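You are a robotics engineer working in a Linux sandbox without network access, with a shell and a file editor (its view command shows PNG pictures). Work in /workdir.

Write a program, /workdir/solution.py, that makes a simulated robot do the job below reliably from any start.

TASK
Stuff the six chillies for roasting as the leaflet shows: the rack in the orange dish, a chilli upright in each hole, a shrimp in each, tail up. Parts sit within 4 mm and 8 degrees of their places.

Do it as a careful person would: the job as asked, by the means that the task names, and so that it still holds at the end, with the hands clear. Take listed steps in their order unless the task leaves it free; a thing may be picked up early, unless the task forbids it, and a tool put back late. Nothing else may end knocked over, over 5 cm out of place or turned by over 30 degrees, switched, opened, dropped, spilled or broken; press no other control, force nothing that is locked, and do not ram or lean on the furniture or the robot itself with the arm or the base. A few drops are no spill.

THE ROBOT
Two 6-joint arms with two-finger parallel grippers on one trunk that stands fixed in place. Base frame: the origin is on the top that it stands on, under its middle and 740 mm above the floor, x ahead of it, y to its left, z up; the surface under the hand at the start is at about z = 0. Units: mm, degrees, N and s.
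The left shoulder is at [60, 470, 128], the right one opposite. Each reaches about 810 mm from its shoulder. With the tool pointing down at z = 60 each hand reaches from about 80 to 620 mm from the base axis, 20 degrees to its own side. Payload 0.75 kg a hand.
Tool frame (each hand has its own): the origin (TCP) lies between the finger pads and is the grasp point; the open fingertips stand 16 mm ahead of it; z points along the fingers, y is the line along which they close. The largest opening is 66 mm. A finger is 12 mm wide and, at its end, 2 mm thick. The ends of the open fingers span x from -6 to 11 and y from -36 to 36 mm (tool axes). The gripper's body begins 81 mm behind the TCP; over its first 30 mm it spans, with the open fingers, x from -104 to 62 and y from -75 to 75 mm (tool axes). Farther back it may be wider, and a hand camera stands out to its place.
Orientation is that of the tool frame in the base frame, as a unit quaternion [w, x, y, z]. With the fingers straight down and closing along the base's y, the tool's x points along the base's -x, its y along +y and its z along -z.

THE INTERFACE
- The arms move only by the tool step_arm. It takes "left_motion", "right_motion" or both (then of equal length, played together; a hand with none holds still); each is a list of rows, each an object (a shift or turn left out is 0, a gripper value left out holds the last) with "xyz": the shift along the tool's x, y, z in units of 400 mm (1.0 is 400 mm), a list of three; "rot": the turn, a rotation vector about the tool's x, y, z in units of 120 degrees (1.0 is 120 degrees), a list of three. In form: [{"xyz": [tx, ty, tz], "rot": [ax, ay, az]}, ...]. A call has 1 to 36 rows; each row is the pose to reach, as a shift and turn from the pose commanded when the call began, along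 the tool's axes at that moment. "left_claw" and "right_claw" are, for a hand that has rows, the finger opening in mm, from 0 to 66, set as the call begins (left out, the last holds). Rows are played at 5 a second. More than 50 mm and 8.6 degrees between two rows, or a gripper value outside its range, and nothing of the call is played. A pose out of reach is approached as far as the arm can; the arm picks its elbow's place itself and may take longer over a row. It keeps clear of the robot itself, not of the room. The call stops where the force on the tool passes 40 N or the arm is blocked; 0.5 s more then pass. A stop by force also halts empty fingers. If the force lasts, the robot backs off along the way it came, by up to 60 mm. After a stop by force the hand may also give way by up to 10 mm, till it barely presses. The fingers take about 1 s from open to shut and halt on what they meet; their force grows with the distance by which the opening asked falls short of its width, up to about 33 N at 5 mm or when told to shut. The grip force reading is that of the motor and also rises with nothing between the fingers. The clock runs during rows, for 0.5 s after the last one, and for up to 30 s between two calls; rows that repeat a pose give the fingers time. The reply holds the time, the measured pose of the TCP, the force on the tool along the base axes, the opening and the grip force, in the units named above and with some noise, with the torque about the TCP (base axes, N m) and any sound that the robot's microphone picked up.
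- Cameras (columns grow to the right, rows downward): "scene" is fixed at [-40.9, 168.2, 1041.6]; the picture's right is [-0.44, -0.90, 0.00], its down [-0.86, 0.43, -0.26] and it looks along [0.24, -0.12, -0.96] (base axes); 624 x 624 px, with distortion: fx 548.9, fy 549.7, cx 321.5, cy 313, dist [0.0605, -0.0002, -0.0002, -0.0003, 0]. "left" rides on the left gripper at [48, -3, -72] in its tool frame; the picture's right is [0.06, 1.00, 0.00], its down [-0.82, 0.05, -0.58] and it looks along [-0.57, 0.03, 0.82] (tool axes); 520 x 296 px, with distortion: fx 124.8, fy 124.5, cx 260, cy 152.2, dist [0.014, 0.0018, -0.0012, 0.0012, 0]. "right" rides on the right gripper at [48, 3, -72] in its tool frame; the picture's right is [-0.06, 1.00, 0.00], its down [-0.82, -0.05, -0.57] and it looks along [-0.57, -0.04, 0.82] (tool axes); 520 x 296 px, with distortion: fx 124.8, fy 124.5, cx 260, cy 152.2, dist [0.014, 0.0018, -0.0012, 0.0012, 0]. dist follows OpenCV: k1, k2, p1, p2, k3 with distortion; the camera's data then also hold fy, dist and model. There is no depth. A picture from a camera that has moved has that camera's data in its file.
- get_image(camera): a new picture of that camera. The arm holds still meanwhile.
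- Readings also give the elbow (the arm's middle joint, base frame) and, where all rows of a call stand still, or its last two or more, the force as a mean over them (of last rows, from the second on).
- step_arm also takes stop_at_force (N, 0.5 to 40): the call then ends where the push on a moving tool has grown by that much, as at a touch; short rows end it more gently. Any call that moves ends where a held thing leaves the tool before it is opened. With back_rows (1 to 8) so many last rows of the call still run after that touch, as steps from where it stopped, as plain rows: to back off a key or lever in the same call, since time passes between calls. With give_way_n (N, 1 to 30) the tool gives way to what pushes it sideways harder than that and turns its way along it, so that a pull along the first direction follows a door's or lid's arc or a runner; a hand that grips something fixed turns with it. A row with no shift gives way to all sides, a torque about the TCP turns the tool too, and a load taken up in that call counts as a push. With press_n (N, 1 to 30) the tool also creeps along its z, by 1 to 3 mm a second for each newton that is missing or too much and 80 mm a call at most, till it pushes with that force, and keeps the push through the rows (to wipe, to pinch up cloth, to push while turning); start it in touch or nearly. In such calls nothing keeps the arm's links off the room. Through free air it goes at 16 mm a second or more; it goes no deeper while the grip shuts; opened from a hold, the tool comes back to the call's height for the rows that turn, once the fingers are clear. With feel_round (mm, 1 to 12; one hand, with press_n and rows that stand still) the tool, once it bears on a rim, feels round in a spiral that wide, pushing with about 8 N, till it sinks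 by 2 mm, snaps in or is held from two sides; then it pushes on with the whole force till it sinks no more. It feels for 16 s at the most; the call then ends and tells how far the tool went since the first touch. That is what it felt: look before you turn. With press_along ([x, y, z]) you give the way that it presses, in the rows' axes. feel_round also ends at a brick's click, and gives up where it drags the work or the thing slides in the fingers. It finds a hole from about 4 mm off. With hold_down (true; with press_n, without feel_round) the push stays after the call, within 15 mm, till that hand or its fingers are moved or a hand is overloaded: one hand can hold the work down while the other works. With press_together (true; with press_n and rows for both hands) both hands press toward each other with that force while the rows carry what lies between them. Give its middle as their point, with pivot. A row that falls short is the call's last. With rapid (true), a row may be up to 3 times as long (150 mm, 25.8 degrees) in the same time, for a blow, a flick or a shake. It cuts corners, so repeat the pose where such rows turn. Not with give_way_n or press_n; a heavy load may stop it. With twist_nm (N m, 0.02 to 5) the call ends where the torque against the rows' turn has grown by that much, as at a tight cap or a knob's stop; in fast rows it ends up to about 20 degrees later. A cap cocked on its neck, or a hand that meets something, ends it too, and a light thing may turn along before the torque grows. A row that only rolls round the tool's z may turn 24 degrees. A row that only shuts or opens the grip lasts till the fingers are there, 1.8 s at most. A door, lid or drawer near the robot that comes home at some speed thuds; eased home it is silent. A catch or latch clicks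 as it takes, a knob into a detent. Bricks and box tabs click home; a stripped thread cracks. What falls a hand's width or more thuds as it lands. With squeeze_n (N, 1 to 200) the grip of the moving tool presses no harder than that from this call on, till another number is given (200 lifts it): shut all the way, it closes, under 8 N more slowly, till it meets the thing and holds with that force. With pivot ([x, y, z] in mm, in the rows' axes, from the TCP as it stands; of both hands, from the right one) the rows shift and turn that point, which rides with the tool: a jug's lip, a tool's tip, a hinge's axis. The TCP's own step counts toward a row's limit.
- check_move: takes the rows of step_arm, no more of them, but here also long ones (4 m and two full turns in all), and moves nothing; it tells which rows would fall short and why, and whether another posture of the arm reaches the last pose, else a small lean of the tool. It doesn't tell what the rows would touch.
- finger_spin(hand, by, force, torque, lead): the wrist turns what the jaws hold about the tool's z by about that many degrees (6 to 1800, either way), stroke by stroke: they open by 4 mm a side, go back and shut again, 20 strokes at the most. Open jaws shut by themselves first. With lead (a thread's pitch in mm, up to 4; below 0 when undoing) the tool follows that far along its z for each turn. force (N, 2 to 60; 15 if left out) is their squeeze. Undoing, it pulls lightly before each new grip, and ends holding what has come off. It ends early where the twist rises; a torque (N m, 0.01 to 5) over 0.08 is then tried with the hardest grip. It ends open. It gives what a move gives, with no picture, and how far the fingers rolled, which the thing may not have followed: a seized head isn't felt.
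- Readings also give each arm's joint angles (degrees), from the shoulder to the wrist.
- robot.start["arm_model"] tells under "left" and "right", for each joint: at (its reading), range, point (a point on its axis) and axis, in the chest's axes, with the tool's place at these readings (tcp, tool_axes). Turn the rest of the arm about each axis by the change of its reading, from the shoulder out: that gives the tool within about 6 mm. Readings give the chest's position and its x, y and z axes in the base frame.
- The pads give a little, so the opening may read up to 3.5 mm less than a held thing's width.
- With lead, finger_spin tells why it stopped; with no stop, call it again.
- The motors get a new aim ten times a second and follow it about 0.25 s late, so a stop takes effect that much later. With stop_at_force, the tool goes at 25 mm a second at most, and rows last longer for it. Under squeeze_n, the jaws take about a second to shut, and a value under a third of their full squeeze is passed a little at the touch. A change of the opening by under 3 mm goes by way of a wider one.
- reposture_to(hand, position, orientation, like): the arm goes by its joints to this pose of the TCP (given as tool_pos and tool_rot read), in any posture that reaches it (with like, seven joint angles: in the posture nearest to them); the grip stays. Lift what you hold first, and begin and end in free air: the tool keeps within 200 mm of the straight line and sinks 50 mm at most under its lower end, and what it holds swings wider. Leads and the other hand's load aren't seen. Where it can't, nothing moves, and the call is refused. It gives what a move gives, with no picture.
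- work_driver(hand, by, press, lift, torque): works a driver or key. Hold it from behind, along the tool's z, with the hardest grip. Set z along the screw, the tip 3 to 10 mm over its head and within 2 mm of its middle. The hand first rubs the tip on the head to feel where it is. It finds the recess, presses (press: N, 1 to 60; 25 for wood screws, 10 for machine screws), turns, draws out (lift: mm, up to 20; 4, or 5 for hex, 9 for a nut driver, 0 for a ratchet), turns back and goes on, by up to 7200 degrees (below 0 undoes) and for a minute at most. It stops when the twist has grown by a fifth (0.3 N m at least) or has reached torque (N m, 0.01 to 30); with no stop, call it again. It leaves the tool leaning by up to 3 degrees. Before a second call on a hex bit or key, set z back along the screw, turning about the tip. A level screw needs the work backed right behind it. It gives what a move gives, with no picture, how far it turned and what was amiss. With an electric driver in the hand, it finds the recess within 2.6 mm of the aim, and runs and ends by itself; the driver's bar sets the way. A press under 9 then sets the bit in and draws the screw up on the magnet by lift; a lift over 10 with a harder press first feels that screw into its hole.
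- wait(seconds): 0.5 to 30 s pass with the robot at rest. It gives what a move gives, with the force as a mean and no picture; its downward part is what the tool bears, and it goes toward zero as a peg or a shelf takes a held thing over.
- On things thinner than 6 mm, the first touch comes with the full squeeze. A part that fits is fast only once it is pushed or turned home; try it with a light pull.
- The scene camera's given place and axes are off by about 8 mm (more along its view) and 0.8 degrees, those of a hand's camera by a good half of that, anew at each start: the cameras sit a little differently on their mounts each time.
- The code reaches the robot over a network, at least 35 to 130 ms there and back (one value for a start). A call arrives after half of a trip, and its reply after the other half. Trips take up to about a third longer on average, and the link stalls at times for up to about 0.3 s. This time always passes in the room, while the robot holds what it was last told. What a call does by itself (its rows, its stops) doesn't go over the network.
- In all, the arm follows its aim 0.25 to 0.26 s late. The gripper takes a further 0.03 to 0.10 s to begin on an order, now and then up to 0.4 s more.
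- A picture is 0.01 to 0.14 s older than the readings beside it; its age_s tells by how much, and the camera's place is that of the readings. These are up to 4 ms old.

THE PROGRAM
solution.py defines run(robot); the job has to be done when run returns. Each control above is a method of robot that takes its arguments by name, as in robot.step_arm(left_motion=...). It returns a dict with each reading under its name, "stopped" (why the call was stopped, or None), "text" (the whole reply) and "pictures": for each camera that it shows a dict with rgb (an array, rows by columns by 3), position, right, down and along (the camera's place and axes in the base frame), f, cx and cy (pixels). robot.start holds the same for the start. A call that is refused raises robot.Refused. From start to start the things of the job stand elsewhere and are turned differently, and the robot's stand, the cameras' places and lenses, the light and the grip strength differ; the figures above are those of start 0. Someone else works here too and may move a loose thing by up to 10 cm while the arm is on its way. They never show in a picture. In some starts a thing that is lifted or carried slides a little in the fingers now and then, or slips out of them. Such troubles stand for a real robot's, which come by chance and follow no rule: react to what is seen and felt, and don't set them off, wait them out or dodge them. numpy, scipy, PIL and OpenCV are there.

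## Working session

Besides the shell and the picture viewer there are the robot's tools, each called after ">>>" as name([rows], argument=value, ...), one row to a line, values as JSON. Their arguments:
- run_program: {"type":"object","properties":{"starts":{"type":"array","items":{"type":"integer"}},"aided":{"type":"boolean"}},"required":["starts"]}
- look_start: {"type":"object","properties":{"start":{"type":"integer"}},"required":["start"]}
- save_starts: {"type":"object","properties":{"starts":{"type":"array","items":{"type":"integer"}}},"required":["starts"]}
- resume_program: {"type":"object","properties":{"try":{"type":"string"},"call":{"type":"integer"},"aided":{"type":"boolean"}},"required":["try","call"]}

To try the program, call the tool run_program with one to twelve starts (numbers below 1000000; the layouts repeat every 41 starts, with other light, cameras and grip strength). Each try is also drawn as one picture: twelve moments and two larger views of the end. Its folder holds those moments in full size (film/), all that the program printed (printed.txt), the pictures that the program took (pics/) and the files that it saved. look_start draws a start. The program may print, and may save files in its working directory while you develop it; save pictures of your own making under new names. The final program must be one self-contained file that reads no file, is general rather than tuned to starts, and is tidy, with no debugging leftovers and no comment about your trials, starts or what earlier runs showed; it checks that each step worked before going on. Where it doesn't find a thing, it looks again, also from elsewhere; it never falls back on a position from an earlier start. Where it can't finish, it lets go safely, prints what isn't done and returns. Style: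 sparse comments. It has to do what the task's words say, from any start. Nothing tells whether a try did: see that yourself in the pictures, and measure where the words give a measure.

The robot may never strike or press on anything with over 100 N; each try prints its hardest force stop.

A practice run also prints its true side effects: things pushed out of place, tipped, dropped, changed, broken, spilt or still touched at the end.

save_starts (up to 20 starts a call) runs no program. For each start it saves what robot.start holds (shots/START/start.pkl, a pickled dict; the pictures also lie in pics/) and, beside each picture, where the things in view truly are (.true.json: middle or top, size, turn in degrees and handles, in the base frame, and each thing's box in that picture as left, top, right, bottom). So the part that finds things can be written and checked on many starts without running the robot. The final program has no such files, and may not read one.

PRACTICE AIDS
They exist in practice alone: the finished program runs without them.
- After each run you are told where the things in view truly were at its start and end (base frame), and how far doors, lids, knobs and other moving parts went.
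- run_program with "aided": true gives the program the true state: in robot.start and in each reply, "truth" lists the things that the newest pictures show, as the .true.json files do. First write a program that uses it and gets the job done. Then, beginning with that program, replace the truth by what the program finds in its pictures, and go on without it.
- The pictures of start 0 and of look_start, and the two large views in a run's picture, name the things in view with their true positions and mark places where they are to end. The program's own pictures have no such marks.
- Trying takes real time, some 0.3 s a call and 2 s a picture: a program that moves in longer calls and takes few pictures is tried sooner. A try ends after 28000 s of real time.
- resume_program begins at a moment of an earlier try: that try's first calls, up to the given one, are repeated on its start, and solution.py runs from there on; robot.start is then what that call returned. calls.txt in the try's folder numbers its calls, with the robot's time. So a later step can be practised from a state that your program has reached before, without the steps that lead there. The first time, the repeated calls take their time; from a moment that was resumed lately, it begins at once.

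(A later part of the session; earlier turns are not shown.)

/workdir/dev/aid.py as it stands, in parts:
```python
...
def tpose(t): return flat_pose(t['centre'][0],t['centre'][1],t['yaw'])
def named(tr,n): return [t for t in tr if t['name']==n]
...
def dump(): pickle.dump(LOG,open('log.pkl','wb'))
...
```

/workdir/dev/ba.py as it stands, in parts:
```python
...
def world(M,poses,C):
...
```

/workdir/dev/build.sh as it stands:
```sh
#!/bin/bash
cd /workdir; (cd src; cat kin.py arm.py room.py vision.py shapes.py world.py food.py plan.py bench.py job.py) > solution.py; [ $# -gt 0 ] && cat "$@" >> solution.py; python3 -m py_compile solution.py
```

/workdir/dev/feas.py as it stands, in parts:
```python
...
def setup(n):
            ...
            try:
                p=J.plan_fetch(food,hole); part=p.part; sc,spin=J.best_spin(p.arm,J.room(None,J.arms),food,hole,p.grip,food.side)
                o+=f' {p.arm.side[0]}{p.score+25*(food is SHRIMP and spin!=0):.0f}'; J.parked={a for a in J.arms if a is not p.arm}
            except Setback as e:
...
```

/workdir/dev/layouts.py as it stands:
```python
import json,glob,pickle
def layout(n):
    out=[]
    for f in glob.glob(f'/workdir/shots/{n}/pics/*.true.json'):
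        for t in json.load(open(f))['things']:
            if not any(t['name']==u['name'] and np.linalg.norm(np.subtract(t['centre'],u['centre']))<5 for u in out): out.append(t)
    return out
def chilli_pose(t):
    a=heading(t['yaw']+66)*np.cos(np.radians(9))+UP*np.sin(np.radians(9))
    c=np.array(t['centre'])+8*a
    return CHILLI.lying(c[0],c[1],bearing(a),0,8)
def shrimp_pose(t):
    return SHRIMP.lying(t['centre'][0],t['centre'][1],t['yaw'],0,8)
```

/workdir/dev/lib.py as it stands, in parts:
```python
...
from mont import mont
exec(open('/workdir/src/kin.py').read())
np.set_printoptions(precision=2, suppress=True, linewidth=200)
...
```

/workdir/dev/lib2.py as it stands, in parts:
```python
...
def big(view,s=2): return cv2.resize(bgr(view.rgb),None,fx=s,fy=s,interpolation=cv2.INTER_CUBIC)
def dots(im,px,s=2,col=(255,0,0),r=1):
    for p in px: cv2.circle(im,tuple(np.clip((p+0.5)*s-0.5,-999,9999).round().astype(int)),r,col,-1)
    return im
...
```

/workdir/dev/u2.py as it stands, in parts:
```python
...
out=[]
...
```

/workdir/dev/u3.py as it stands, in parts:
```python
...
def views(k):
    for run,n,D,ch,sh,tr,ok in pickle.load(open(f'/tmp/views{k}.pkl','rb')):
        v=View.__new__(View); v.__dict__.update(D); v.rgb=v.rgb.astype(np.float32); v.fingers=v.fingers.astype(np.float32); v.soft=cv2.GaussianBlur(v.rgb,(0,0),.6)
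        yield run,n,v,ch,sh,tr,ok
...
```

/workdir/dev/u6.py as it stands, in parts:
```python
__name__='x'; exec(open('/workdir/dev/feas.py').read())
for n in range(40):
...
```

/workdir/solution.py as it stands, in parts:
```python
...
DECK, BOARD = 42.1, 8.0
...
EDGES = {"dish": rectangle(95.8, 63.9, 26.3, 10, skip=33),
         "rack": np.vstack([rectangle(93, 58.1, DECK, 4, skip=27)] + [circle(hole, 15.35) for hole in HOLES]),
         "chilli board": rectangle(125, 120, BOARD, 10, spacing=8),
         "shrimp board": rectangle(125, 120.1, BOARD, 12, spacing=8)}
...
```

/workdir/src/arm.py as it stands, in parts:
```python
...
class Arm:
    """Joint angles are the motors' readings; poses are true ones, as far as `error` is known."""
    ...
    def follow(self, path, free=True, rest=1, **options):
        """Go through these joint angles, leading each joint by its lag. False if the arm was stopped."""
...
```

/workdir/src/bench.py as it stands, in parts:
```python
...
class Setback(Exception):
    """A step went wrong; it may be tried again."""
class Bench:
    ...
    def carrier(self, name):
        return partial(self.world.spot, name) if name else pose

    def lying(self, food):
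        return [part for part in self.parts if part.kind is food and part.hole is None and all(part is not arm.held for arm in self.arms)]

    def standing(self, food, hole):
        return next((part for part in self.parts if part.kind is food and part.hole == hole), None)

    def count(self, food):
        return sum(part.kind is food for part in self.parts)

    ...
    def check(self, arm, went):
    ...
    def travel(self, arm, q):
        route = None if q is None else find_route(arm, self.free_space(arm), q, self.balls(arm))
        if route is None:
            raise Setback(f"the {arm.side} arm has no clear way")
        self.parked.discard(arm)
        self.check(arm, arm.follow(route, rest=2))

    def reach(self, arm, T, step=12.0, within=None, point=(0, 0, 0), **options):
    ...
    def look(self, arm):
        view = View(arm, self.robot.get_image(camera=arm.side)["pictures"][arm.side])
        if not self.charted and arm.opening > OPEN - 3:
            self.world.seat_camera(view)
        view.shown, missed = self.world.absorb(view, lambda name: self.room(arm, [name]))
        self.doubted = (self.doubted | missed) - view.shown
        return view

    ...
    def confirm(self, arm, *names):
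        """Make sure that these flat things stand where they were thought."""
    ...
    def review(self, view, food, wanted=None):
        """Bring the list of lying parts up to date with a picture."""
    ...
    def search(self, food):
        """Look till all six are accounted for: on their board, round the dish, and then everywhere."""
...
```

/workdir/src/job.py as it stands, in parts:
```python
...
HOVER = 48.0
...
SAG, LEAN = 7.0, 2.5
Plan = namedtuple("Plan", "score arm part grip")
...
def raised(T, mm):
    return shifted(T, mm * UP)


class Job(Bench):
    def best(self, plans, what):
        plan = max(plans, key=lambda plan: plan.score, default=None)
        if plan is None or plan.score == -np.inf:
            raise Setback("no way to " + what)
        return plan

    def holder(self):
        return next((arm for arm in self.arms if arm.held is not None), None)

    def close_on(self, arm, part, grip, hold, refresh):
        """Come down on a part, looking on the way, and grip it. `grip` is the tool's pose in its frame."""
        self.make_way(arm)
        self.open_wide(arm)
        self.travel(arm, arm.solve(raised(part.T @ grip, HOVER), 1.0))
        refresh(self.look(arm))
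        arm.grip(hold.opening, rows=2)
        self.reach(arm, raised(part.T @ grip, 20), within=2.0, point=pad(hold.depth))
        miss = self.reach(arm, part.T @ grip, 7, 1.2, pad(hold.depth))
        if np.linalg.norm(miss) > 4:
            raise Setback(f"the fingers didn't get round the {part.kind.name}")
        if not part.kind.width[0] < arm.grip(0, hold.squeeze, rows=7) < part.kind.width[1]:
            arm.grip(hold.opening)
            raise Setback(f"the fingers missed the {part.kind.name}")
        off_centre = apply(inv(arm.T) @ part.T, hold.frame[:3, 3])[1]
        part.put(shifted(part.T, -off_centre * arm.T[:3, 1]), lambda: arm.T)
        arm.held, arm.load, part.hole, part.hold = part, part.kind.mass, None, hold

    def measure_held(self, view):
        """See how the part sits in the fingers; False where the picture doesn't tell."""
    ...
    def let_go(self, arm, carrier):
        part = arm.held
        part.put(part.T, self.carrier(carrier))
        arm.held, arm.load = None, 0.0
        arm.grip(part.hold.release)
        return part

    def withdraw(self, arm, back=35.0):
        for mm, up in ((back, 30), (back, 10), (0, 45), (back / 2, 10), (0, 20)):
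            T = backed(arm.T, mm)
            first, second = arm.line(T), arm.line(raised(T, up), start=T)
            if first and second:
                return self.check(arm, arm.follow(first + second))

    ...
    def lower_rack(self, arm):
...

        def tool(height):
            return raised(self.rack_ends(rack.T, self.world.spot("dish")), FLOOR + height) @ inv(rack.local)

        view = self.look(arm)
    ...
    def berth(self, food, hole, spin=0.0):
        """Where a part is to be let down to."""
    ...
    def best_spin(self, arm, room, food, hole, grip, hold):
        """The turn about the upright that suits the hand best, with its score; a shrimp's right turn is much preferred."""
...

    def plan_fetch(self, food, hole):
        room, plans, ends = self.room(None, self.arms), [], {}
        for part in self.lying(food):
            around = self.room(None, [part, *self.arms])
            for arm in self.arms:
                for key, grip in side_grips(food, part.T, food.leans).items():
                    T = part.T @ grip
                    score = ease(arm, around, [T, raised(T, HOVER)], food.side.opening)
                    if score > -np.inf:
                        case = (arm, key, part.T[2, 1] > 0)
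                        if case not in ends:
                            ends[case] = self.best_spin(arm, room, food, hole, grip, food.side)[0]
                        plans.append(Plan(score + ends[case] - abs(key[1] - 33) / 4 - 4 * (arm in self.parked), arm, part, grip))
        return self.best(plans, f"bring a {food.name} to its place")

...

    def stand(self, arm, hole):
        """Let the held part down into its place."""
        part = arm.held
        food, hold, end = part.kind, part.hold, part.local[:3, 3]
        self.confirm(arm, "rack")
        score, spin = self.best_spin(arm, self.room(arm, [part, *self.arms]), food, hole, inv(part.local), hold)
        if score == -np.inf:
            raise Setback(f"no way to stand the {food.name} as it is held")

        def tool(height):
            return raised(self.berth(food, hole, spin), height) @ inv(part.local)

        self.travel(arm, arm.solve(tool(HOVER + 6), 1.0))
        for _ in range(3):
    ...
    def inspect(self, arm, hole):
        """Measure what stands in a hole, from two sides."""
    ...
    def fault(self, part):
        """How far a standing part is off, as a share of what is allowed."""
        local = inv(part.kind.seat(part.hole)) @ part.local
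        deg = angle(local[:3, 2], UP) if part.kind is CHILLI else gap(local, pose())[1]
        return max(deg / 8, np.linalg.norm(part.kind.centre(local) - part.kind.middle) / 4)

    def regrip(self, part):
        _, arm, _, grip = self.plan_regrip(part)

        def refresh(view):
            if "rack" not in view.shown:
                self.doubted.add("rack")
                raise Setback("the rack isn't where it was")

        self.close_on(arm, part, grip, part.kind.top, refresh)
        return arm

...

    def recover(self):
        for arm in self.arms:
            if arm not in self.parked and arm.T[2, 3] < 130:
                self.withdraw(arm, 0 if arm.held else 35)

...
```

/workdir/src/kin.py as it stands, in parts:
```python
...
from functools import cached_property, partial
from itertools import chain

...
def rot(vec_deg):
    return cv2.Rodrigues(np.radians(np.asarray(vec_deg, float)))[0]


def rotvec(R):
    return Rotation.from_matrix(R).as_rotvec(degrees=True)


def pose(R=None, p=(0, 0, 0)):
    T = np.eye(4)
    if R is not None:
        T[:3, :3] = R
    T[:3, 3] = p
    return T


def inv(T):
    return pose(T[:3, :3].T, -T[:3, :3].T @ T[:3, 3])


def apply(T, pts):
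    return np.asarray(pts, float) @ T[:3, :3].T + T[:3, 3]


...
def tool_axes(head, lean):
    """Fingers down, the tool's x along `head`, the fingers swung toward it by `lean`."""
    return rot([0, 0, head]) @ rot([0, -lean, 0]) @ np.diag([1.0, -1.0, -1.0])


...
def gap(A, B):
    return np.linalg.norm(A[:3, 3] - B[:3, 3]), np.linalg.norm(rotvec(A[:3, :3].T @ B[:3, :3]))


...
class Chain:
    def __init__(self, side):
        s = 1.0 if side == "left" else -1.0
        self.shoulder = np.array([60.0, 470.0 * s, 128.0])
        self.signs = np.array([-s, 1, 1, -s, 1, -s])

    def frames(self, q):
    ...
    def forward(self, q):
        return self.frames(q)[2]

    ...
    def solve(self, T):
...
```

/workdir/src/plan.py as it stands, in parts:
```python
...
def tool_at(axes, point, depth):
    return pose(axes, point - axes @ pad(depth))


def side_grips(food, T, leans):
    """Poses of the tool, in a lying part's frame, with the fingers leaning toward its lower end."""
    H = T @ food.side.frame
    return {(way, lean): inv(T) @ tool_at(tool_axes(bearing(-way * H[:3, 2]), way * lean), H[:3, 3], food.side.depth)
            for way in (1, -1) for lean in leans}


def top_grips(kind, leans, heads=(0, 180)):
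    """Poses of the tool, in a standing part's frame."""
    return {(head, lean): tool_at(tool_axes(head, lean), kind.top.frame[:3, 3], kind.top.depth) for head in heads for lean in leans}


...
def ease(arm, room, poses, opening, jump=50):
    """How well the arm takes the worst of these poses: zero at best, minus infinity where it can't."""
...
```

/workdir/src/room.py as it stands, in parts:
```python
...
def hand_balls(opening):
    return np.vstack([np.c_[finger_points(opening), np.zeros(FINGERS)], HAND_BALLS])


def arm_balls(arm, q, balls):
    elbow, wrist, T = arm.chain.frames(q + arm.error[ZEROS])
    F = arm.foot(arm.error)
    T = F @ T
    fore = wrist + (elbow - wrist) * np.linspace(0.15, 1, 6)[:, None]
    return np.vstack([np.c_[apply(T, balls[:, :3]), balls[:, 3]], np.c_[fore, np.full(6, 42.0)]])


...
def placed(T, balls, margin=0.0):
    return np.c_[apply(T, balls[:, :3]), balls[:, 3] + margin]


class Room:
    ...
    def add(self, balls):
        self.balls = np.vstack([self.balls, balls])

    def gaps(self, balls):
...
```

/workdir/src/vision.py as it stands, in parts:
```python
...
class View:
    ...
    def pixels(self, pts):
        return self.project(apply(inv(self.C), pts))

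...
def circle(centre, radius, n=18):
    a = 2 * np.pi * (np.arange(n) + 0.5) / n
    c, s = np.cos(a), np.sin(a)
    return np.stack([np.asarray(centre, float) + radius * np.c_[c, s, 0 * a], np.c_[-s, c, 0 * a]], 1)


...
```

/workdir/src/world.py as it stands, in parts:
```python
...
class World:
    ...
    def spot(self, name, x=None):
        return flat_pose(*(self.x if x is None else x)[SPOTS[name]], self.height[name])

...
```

```bash
cd /workdir; python3 - <<'E'
p='/workdir/src/job.py'; s=open(p).read()
a=s.index("    def plan_fetch("); b=s.index("    def stand(")
s=s[:a]+'''    def best_stop(self, arm, room, food, hole, grip):
        """Where to stand a part first: a shrimp may be moved on from another chilli of the row. Gives score, spin and hole."""
        others = [k for k in range(6) if food is SHRIMP and k != hole and k // 3 == hole // 3 and self.standing(food, k) is None]
        best = (*self.best_spin(arm, room, food, hole, grip, food.side), hole)
        for other in others if best[0] < -38 else []:
            score, spin = self.best_spin(arm, room, food, other, grip, food.side)
            best = max(best, (min(score, -30) - 8, spin, other))
        return best

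    def fetches(self, food, T, around, hole, ends):
        """The ways to take a part that lies at T to a hole, as score, arm and grip; `ends` remembers how each would end."""
        for arm in self.arms:
            for key, grip in side_grips(food, T, food.leans).items():
                case = (arm, key, T[2, 1] > 0)
                if ends.get(case, 0) == -np.inf:
                    continue
                score = ease(arm, around, [T @ grip, raised(T, HOVER) @ grip], food.side.opening)
                if score > -np.inf:
                    if case not in ends:
                        ends[case] = self.best_stop(arm, self.room(None, [self.holding(), *self.arms]), food, hole, grip)[0]
                    yield score + ends[case] - abs(key[1] - 33) / 4 - 4 * (arm in self.parked), arm, grip

    def plan_fetch(self, food, hole):
        """The best part to fetch; failing that, one to lift with a steeper hand and lay down better."""
        plans, ends = [], {}
        for part in self.lying(food):
            around = self.room(None, [part, *self.arms])
            plans += [Plan(score, arm, part, grip) for score, arm, grip in self.fetches(food, part.T, around, hole, ends)]
            for arm in self.arms:
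                for (_, lean), grip in side_grips(food, part.T, (0, 10, 20, 30)).items():
                    score = ease(arm, around, [part.T @ grip, raised(part.T, HOVER) @ grip], food.side.opening)
                    plans.append(Plan(score - 70 - lean / 3 - np.linalg.norm(part.centre - arm.chain.shoulder) / 50, arm, part, grip))
        return self.best(plans, f"pick up a {food.name}")

    def plan_rest(self, arm, hole):
        """A free spot on the board from which the held part can be fetched."""
        part, board = arm.held, self.world.spot(arm.held.kind.board)
        food, room, grip = part.kind, self.room(None, [part, *self.arms]), inv(part.local)
        options, ends = [], {}
        for x, y, yaw, rest in product(range(-80, 81, 40), range(-80, 81, 40), range(0, 360, 30), range(len(food.rests))):
            T = food.lying(*apply(board, [x, y, 0])[:2], yaw, rest, BOARD)
            if (T @ grip)[2, 2] < -0.6 and room.gaps(placed(raised(T, 12), food.balls)).min() > 8:
                options.append((ease(arm, room, [raised(T, 2) @ grip, raised(T, HOVER) @ grip], food.side.opening), len(options), T))
        plans = []
        for score, _, T in sorted(options, reverse=True)[:150]:
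            if score > -np.inf:
                onward = max((score for score, *_ in self.fetches(food, T, room, hole, ends)), default=-np.inf)
                plans.append(Plan(score + max(onward, -200) - gap(T, part.T)[1] / 30, arm, part, T))
        return self.best(plans, f"lay the {food.name} down").grip

    def plan_regrip(self, part, hole):
        food, room, plans = part.kind, self.room(None, [part, *self.arms]), []
        for arm in self.arms:
            for (_, lean), grip in top_grips(food, range(-30, 31, 10)).items():
                scores = [ease(arm, room, [T @ grip, raised(T, HOVER) @ grip], food.top.opening) for T in (part.T, self.berth(food, hole))]
                plans.append(Plan(sum(scores) - abs(lean) / 3 - 4 * (arm in self.parked), arm, part, grip))
        return self.best(plans, f"grip the {food.name} from above")

    def fetch(self, food, hole):
        self.search(food)
        _, arm, part, grip = self.plan_fetch(food, hole)
        known = self.count(food)

        def refresh(view):
            self.review(view, food, part)
            if part not in self.parts or self.count(food) < known:
                raise Setback(f"a {food.name} isn't where it was")

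        self.close_on(arm, part, grip, food.side, refresh)
        self.reach(arm, raised(arm.T, HOVER), 16)
        self.measure_held(self.look(arm))
        return arm

    def lay_down(self, arm, hole):
        part, T = arm.held, self.plan_rest(arm, hole)
        self.travel(arm, arm.solve(raised(T, HOVER) @ inv(part.local), 1.0))
        self.measure_held(self.look(arm))
        self.reach(arm, raised(T, 20) @ inv(part.local), within=2.0)
        self.reach(arm, raised(T, 2) @ inv(part.local), 6, 1.5)
        self.let_go(arm, part.kind.board).put(T)
        self.withdraw(arm, 20)

    def deliver(self, arm, hole):
        """Stand the held part in the rack, or lay it down where this grip won't do. Gives the hole that it went into."""
        part = arm.held
        self.confirm(arm, "rack")
        room, grip = self.room(None, [part, *self.arms]), inv(part.local)
        if part.hold is part.kind.top:
            score, spin, stop = 0, 0, hole
        else:
            score, spin, stop = self.best_stop(arm, room, part.kind, hole, grip)
        if score == -np.inf:
            return self.lay_down(arm, hole)
        self.stand(arm, stop, spin)
        return stop

'''+s[b:]
s=s.replace("    def stand(self, arm, hole):","    def stand(self, arm, hole, spin):")
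a=s.index("        self.confirm(arm, \"rack\")\n        score, spin = self.best_spin"); b=s.index("\n        def tool(height):\n            return raised(self.berth")
s=s[:a]+s[b:]
s=s.replace('''    def close_on(''','''    def holding(self):
        return next((arm.held for arm in self.arms if arm.held is not None), None)

    def close_on(''')
a=s.index("    def regrip("); b=s.index("    def recover(")
s=s[:a]+'''    def regrip(self, part, hole):
        _, arm, _, grip = self.plan_regrip(part, hole)

        def refresh(view):
            if "rack" not in view.shown:
                self.doubted.add("rack")
                raise Setback("the rack isn't where it was")

        self.close_on(arm, part, grip, part.kind.top, refresh)
        return arm

    def straighten(self, part):
        hole = part.hole
        arm, rest = self.regrip(part, hole), self.berth(CHILLI, hole)
        self.reach(arm, raised(rest, CHILLI.top.drop) @ inv(part.local), 3, 1.0, part.local[:3, 3])
        self.let_go(arm, "rack").put(rest)
        part.hole = hole
        self.withdraw(arm)
        return arm

    def lift_out(self, part, hole):
        arm = self.regrip(part, hole)
        self.reach(arm, raised(arm.T, HOVER))
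        self.measure_held(self.look(arm))
        return arm

    def fill(self, food, hole):
        for _ in range(6):
            arm, stop = self.holder(), hole
            waiting = [part for part in self.parts if part.kind is food and part.hole is not None and (food, part.hole) not in self.done]
            if arm is None and not waiting:
                arm = self.fetch(food, hole)
            elif arm is None and food is CHILLI:
                arm = self.straighten(waiting[0])
            elif arm is None:
                arm = self.lift_out(waiting[0], hole)
            if arm.held is not None:
                stop = self.deliver(arm, hole)
            if stop is not None:
                self.inspect(arm, stop)
            if stop == hole and self.fault(self.standing(food, hole)) < (0.7 if food is CHILLI else 1.3):
                break
        self.done.add((food, hole))

'''+s[b:]
s=s.replace("class Job(Bench):\n","class Job(Bench):\n    def __init__(self, robot):\n        super().__init__(robot)\n        self.done = set()\n\n")
open(p,'w').write(s)
p='/workdir/src/kin.py'; s=open(p).read()
s=s.replace("import chain","import chain, product")
open(p,'w').write(s)
p='/workdir/dev/feas.py'; s=open(p).read()
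a=s.index("            try:\n                p=J.plan_fetch"); b=s.index("        o+=' |'")
s=s[:a]+'''            try:
                for k in range(3):
                    p=J.plan_fetch(food,hole); part=p.part; J.parked={a for a in J.arms if a is not p.arm}
                    T0=part.T; p.arm.q=p.arm.solve(T0@p.grip); part.put(T0,lambda a=p.arm:a.T); p.arm.held=part
                    sc,spin,stop=J.best_stop(p.arm,J.room(None,[part,*J.arms]),food,hole,p.grip)
                    if sc==-np.inf: T=J.plan_rest(p.arm,hole); part.put(T,pose); o+=' R'
                    p.arm.held=None
                    if sc>-np.inf: break
                o+=f' {p.arm.side[0]}{p.score+25*(food is SHRIMP and spin!=0):.0f}'+'S'*(stop!=hole)
            except Setback as e: o+=f' XX {e}'; break
            part.hole=stop; part.put(J.berth(food,stop,spin if food is SHRIMP else 0)@pose(rot([0,SAG*(food is SHRIMP),0])),J.carrier('rack'))
            if food is SHRIMP:
                try: p=J.plan_regrip(part,hole); o+=f'/{p.arm.side[0]}{p.score:.0f}' if spin else ''
                except Setback: o+='/XX'
                part.put(J.berth(food,hole)@pose(rot([0,SAG,0]))); part.hole=hole
'''+s[b:]
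open(p,'w').write(s)
E
(python3 dev/feas.py 'range(0,40,2)' > /tmp/a 2>&1 & python3 dev/feas.py 'range(1,40,2)' > /tmp/b 2>&1; wait); cat /tmp/a /tmp/b | sort -n | sed 's/ (6,6)//' | grep -E 'R|S|X|Error|line'
```

```text
  File "/workdir/dev/feas.py", line 24, in <module>
  File "/workdir/dev/feas.py", line 24, in <module>
  File "<string>", line 174, in berth
  File "<string>", line 174, in berth
  File "<string>", line 181, in best_spin
  File "<string>", line 181, in best_spin
  File "<string>", line 193, in best_stop
  File "<string>", line 193, in best_stop
  File "<string>", line 209, in fetches
  File "<string>", line 209, in fetches
  File "<string>", line 217, in plan_fetch
  File "<string>", line 217, in plan_fetch
AttributeError: 'NoneType' object has no attribute 'T'
AttributeError: 'NoneType' object has no attribute 'T'
1 l0 | l-0 l-0 l-1 l-1 l-0 l-0 | r-25 r-26 r-11/r0 r-19S/l-4 r-15/l-4 R l-26 | 15s
```

```bash
cd /workdir; sed -i "s/except Setback as e: o+=f' XX {e}'; break/except Setback as e: o+=f' XX {e}'; print(o); break/" dev/feas.py; python3 dev/feas.py '[0]' 2>&1 | head -3;  python3 dev/feas.py '[3]' 2>&1 | head -1
```

```text
0 (6,6) l0 | l-0 l-0 l-0 l-0 l-2 XX no way to pick up a chilli
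Traceback (most recent call last):
  File "/workdir/dev/feas.py", line 24, in <module>
3 (6,6) l0 | l-0 l-0 l-1 l-1 l-1 XX no way to pick up a chilli
```

```bash
cd /workdir; cat > dev/u7.py <<'E'
__name__='x'; exec(open('/workdir/dev/u3.py').read())
ims=[]
for run,n,v,ch,sh,tr,ok in views(0):
    if (run,n) in(('1',9),('1',12),('1',13),('5',15)):
        im=big(v,4)
        for r,z,col in((70,0,(0,255,0)),(70,15,(0,255,255)),(50,60,(255,255,0)),(45,128,(255,0,255))):
            dots(im,v.pixels(circle([60,470,z],r,40)[:,0]),4,col,2)
        c=np.clip(v.pixels(np.array([60,470,30.])),[75,60],[445,236]).astype(int); ims.append(cv2.convertScaleAbs(im[4*c[1]-240:4*c[1]+240,4*c[0]-300:4*c[0]+300],alpha=1.8))
cv2.imwrite('v/a.png',np.vstack([np.hstack(ims[i:i+2]) for i in(0,2)]))
for n in range(40):
    exec(open('/workdir/dev/layouts.py').read()); L=layout(n); o=[]
    for nm in('chilli board','shrimp board'):
        for t in named(L,nm): o.append(np.hypot(*(np.abs(apply(tpose(t),EDGES[nm][:,0])[:,:2])-[60,470]).T).min().round())
    print(min(o),end=' ')
E
python3 dev/u7.py
```

```text
94.0 150.0 115.0 79.0 108.0 148.0 142.0 149.0 106.0 120.0 128.0 109.0 73.0 122.0 124.0 142.0 131.0 120.0 128.0 101.0 115.0 158.0 127.0 144.0 147.0 139.0 144.0 93.0 134.0 170.0 181.0 114.0 95.0 126.0 171.0 113.0 90.0 95.0 127.0 185.0 
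```

View /workdir/v/a.png

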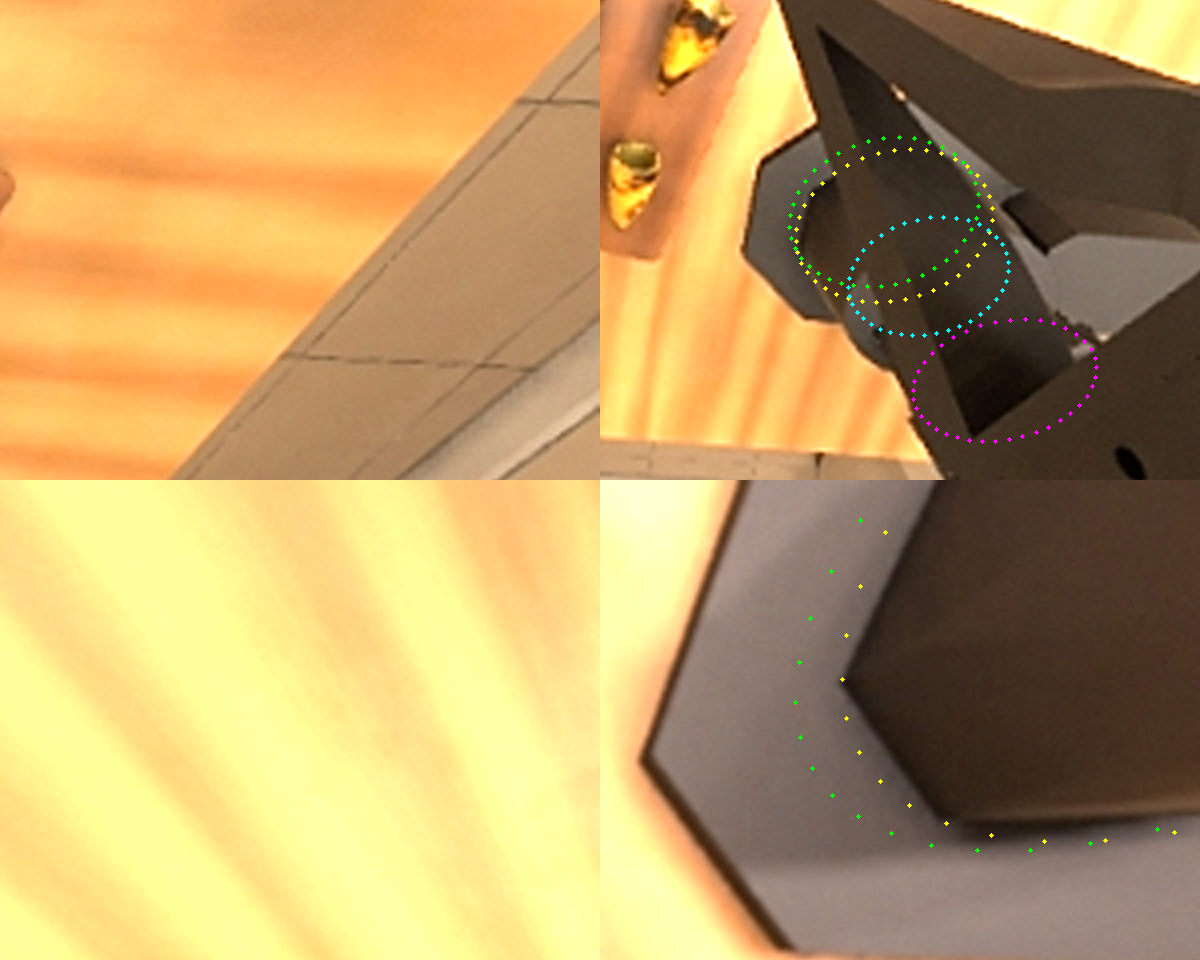

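```bash
cd /workdir; cat > dev/e11.py <<'E'

def run(robot):
    L=Arm(robot,'left'); R=Arm(robot,'right'); import pickle
    R.follow([R.solve(pose(tool_axes(180,0),[300,-470,220]))])
    rng=np.random.default_rng(0); out=[]
    def ask(T):
        q=L.solve(T,3); q1=L.solve(raised(T,60),3)
        if q is None or q1 is None: return
        P=[L.chain.forward(L.q+(q1-L.q)*s) for s in np.linspace(0,1,13)[1:]]+[raised(T,30),T]; rows=[]
        for p in P:
            D=inv(L.command)@p; rows.append({"xyz": (D[:3, 3] / 400).tolist(), "rot": (rotvec(D[:3, :3]) / 120).tolist()})
        try: r=robot.check_move(left_motion=rows)
        except robot.Refused as e: r={'text':'REFUSED '+str(e)}
        out.append((T,q,r)); return r
    while len(out)<250:
        ask(tool_at(tool_axes(rng.choice([90,-90])+rng.uniform(-25,25),rng.uniform(-45,45)),[rng.uniform(130,240),rng.uniform(320,520),22],7))
    while len(out)<450:
        ask(tool_at(tool_axes(rng.uniform(0,360),rng.uniform(-60,60)),[rng.uniform(110,220),rng.uniform(-100,200),75],7))
    pickle.dump(out,open('check.pkl','wb'))
    seen=set()
    for T,q,r in out:
        k=''.join(c for c in r['text'] if not c.isdigit())[:60]
        if k not in seen and len(seen)<6: seen.add(k); print(list(r), r['text'][:500])
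E
dev/build.sh dev/e11.py
```

```text
(no output)
```

>>> run_program(starts=[3], aided=true)

```text
start 3: the program ran to its end; ended at 21 s after 451 calls; force stops 0; side effects: none; picture: runs/015_start3/film.png
truly, at the start (base frame, mm): roasting dish middle [273.0, 72.0, 13.0], turned -105.0 degrees; chilli rack middle [442.0, 82.0, 35.0], turned -89.0 degrees; hollow chilli middle [184.0, 462.0, 21.0], turned -152.0 degrees; whole shrimp middle [268.0, -183.0, 16.0], turned -170.0 degrees; hollow chilli middle [174.0, 347.0, 21.0], turned -166.0 degrees; whole shrimp middle [271.0, -298.0, 16.0], turned 176.0 degrees; hollow chilli middle [258.0, 455.0, 21.0], turned -169.0 degrees; whole shrimp middle [342.0, -181.0, 16.0], turned 173.0 degrees; hollow chilli middle [247.0, 340.0, 21.0], turned -155.0 degrees; whole shrimp middle [345.0, -297.0, 16.0], turned -173.0 degrees; hollow chilli middle [332.0, 449.0, 21.0], turned -153.0 degrees; whole shrimp middle [416.0, -179.0, 16.0], turned -171.0 degrees; hollow chilli middle [321.0, 333.0, 21.0], turned -164.0 degrees; whole shrimp middle [419.0, -295.0, 16.0], turned 178.0 degrees; chilli board middle [253.0, 398.0, 4.0], turned -95.0 degrees; shrimp board middle [343.0, -239.0, 4.0], turned -88.0 degrees
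truly, at the end (base frame, mm): roasting dish middle [273.0, 72.0, 13.0], turned -105.0 degrees; chilli rack middle [442.0, 82.0, 35.0], turned -89.0 degrees; hollow chilli middle [184.0, 462.0, 21.0], turned -152.0 degrees; whole shrimp middle [268.0, -183.0, 16.0], turned -170.0 degrees; hollow chilli middle [174.0, 347.0, 21.0], turned -166.0 degrees; whole shrimp middle [271.0, -298.0, 16.0], turned 176.0 degrees; hollow chilli middle [258.0, 455.0, 21.0], turned -169.0 degrees; whole shrimp middle [342.0, -181.0, 16.0], turned 173.0 degrees; hollow chilli middle [247.0, 340.0, 21.0], turned -155.0 degrees; whole shrimp middle [345.0, -297.0, 16.0], turned -173.0 degrees; hollow chilli middle [332.0, 449.0, 21.0], turned -153.0 degrees; whole shrimp middle [416.0, -179.0, 16.0], turned -171.0 degrees; hollow chilli middle [321.0, 333.0, 21.0], turned -164.0 degrees; whole shrimp middle [419.0, -295.0, 16.0], turned 178.0 degrees; shrimp board middle [343.0, -239.0, 4.0], turned -88.0 degrees; chilli board middle [253.0, 398.0, 4.0], turned -95.0 degrees
['stopped', 'text', 'left hand would fall short', 'truth', 'pictures'] left hand would fall short: row 11, 12, 13, 14 (row 11: the arm would meet the robot's body; short by 36.0 mm and 7.0 degrees; no clear posture reaches the last pose from here)
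['stopped', 'text', 'left hand would fall short', 'truth', 'pictures'] left hand would fall short: row 13, 14 (row 13: the arm would meet the robot's body; short by 26.0 mm and 0.0 degrees; no clear posture reaches the last pose from here)
['stopped', 'text', 'every row is in reach', 'truth', 'pictures'] every row is in reach
['stopped', 'text', 'left hand would fall short', 'truth', 'pictures'] left hand would fall short: row 12, 13, 14 (row 12: the arm would meet the robot's body; short by 22.0 mm and 5.0 degrees; no clear posture reaches the last pose from here)
['stopped', 'text', 'left hand would fall short', 'truth', 'pictures'] left hand would fall short: row 14 (row 14: the arm would meet the robot's body; short by 33.0 mm and 0.0 degrees; no clear posture reaches the last pose from here; it does with the tool turned by [-9.0, 11.0, 5.0] degrees about the base axes)
['stopped', 'text', 'left hand would fall short', 'truth', 'pictures'] left hand would fall short: row 10, 11, 12, 13, 14 (row 10: joint 6 at its end (1 is at the shoulder); short by 4.0 mm and 66.0 degrees; another posture of the arm reaches the last pose)
```

```bash
cd /workdir; cat > dev/u8.py <<'E'
__name__='x'; exec(open('/workdir/dev/feas.py').read())
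import re
D=pickle.load(open('runs/015_start3/check.pkl','rb')); J=setup(3); L=J.arms[1]
from collections import Counter
def lab(r):
    t=r['text']
    if 'in reach' in t: return 1
    if 'body' in t: return 0
    return -1
print(Counter(re.sub(r'[\d.]+','',r['text'].split(': ')[-1].split(';')[0]) for _,_,r in D))
B=hand_balls(66)
def report(S,feat,name):
    f=np.array([feat(T,q) for T,q,r in S]); y=np.array([lab(r) for *_,r in S])
    print(name,'ok',np.sort(f[y==1])[:12].round(),'bad',np.sort(f[y==0])[::-1][:14].round(),(y==1).sum(),(y==0).sum())
A,P=D[:250],D[250:]
def cyl(q,c,top,sel=slice(None)):
    b=arm_balls(L,q,B)[sel]; d=np.hypot(np.hypot(b[:,0]-c[0],b[:,1]-c[1]),np.maximum(b[:,2]-top,0))-b[:,3]; return d.min()
for top in(40,80,128): report(A,lambda T,q:cyl(q,(60,470),top,slice(0,-6)),f'base{top}')
report(A,lambda T,q:q[2]*-1,'elbow')
report(P,lambda T,q:cyl(q,(0,0),1100),'pole')
import matplotlib
E
python3 dev/u8.py 2>&1 | head -12
```

```text
Counter({'every row is in reach': 220, "the arm would meet the robot's body": 197, 'joint  at its end ( is at the shoulder)': 33})
base40 ok [109. 111. 113. 117. 119. 119. 122. 123. 123. 123. 123. 124.] bad [123. 122. 120. 119. 119. 119. 118. 117. 117. 116. 115. 115. 113. 113.] 60 190
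base80 ok [ 95.  97.  98. 101. 103. 104. 104. 105. 109. 109. 110. 111.] bad [113. 113. 109. 108. 108. 106. 105. 105. 105. 104. 103. 103. 102. 102.] 60 190
base128 ok [ 79.  87.  92.  96.  97.  98.  99. 100. 102. 103. 106. 107.] bad [113. 113. 106. 103. 102. 101. 100. 100. 100. 100. 100.  99.  98.  97.] 60 190
elbow ok [-156. -154. -154. -154. -154. -153. -153. -152. -152. -152. -152. -152.] bad [-143. -143. -143. -143. -145. -146. -147. -148. -149. -149. -149. -150. -150. -150.] 60 190
pole ok [-12. -12.   3.   4.   8.  15.  18.  27.  28.  30.  33.  35.] bad [  6.  -1. -11. -19. -24. -31. -34.] 160 7
Traceback (most recent call last):
  File "/workdir/dev/u8.py", line 21, in <module>
    import matplotlib
ModuleNotFoundError: No module named 'matplotlib'
```

```bash
cd /workdir; sed -i '/^for top in/,$d' dev/u8.py; cat >> dev/u8.py <<'E'
im=np.full((500,1500,3),255,np.uint8)
for T,q,r in A:
    e,w,_=L.chain.frames(q); s=L.chain.shoulder; col=(0,160,0) if lab(r)==1 else (0,0,255)
    rt=np.hypot(*(T[:3,3]-s)[:2]); rw=np.hypot(*(w-s)[:2]); b=apply(T,[0,0,-100])
    cv2.circle(im,(int(rt*2),int(500-rw*1.5)),3,col,-1)
    cv2.circle(im,(500+int(rt*2),int(500-np.hypot(*(b-s)[:2])*1.5)),3,col,-1)
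    cv2.circle(im,(1000+int((T[0,3]-100)*3),int(500-(T[1,3]-300)*2)),3,col,-1)
for k in range(0,340,20):
    cv2.putText(im,str(k),(0,int(500-k*1.5)),0,.35,(0,0,0)); cv2.putText(im,str(k),(min(k*2,480),495),0,.35,(0,0,0))
cv2.imwrite('v/a.png',im)
E
python3 dev/u8.py; python3 - <<'E'
import pickle
print(pickle.load(open('/workdir/shots/3/start.pkl','rb'))['arm_model']['left'])
E
```

```text
Counter({'every row is in reach': 220, "the arm would meet the robot's body": 197, 'joint  at its end ( is at the shoulder)': 33})
{'at': [49.27, 0.73, 0.0, 75.18, -0.02, 104.98, 49.11], 'range': [[-175.0, 175.0], [-104.0, 70.0], [0.0, 0.0], [2.0, 178.0], [-175.0, 175.0], [-105.0, 126.0], [-175.0, 175.0]], 'point': [[60.0, 470.0, -48.0], [60.0, 470.0, 0.0], [60.0, 470.0, 0.0], [101.4, 422.0, 299.3], [227.9, 275.0, 348.0], [291.2, 201.5, 372.3], [290.2, 202.7, 267.6]], 'axis': [[0.0, 0.0, -1.0], [0.7578, 0.6525, 0.0], [0.0, 0.0, 0.0], [0.7578, 0.6525, 0.0], [-0.6328, 0.735, -0.2435], [0.7577, 0.6525, 0.0003], [0.0098, -0.0119, 0.9999]], 'slides': [False, False, False, False, False, False, False], 'tcp': [289.3, 203.9, 172.6], 'tool_axes': [[-1.0, 0.0019, 0.009], [0.002, 0.9999, 0.0119], [-0.009, 0.0119, -0.9999]]}
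```

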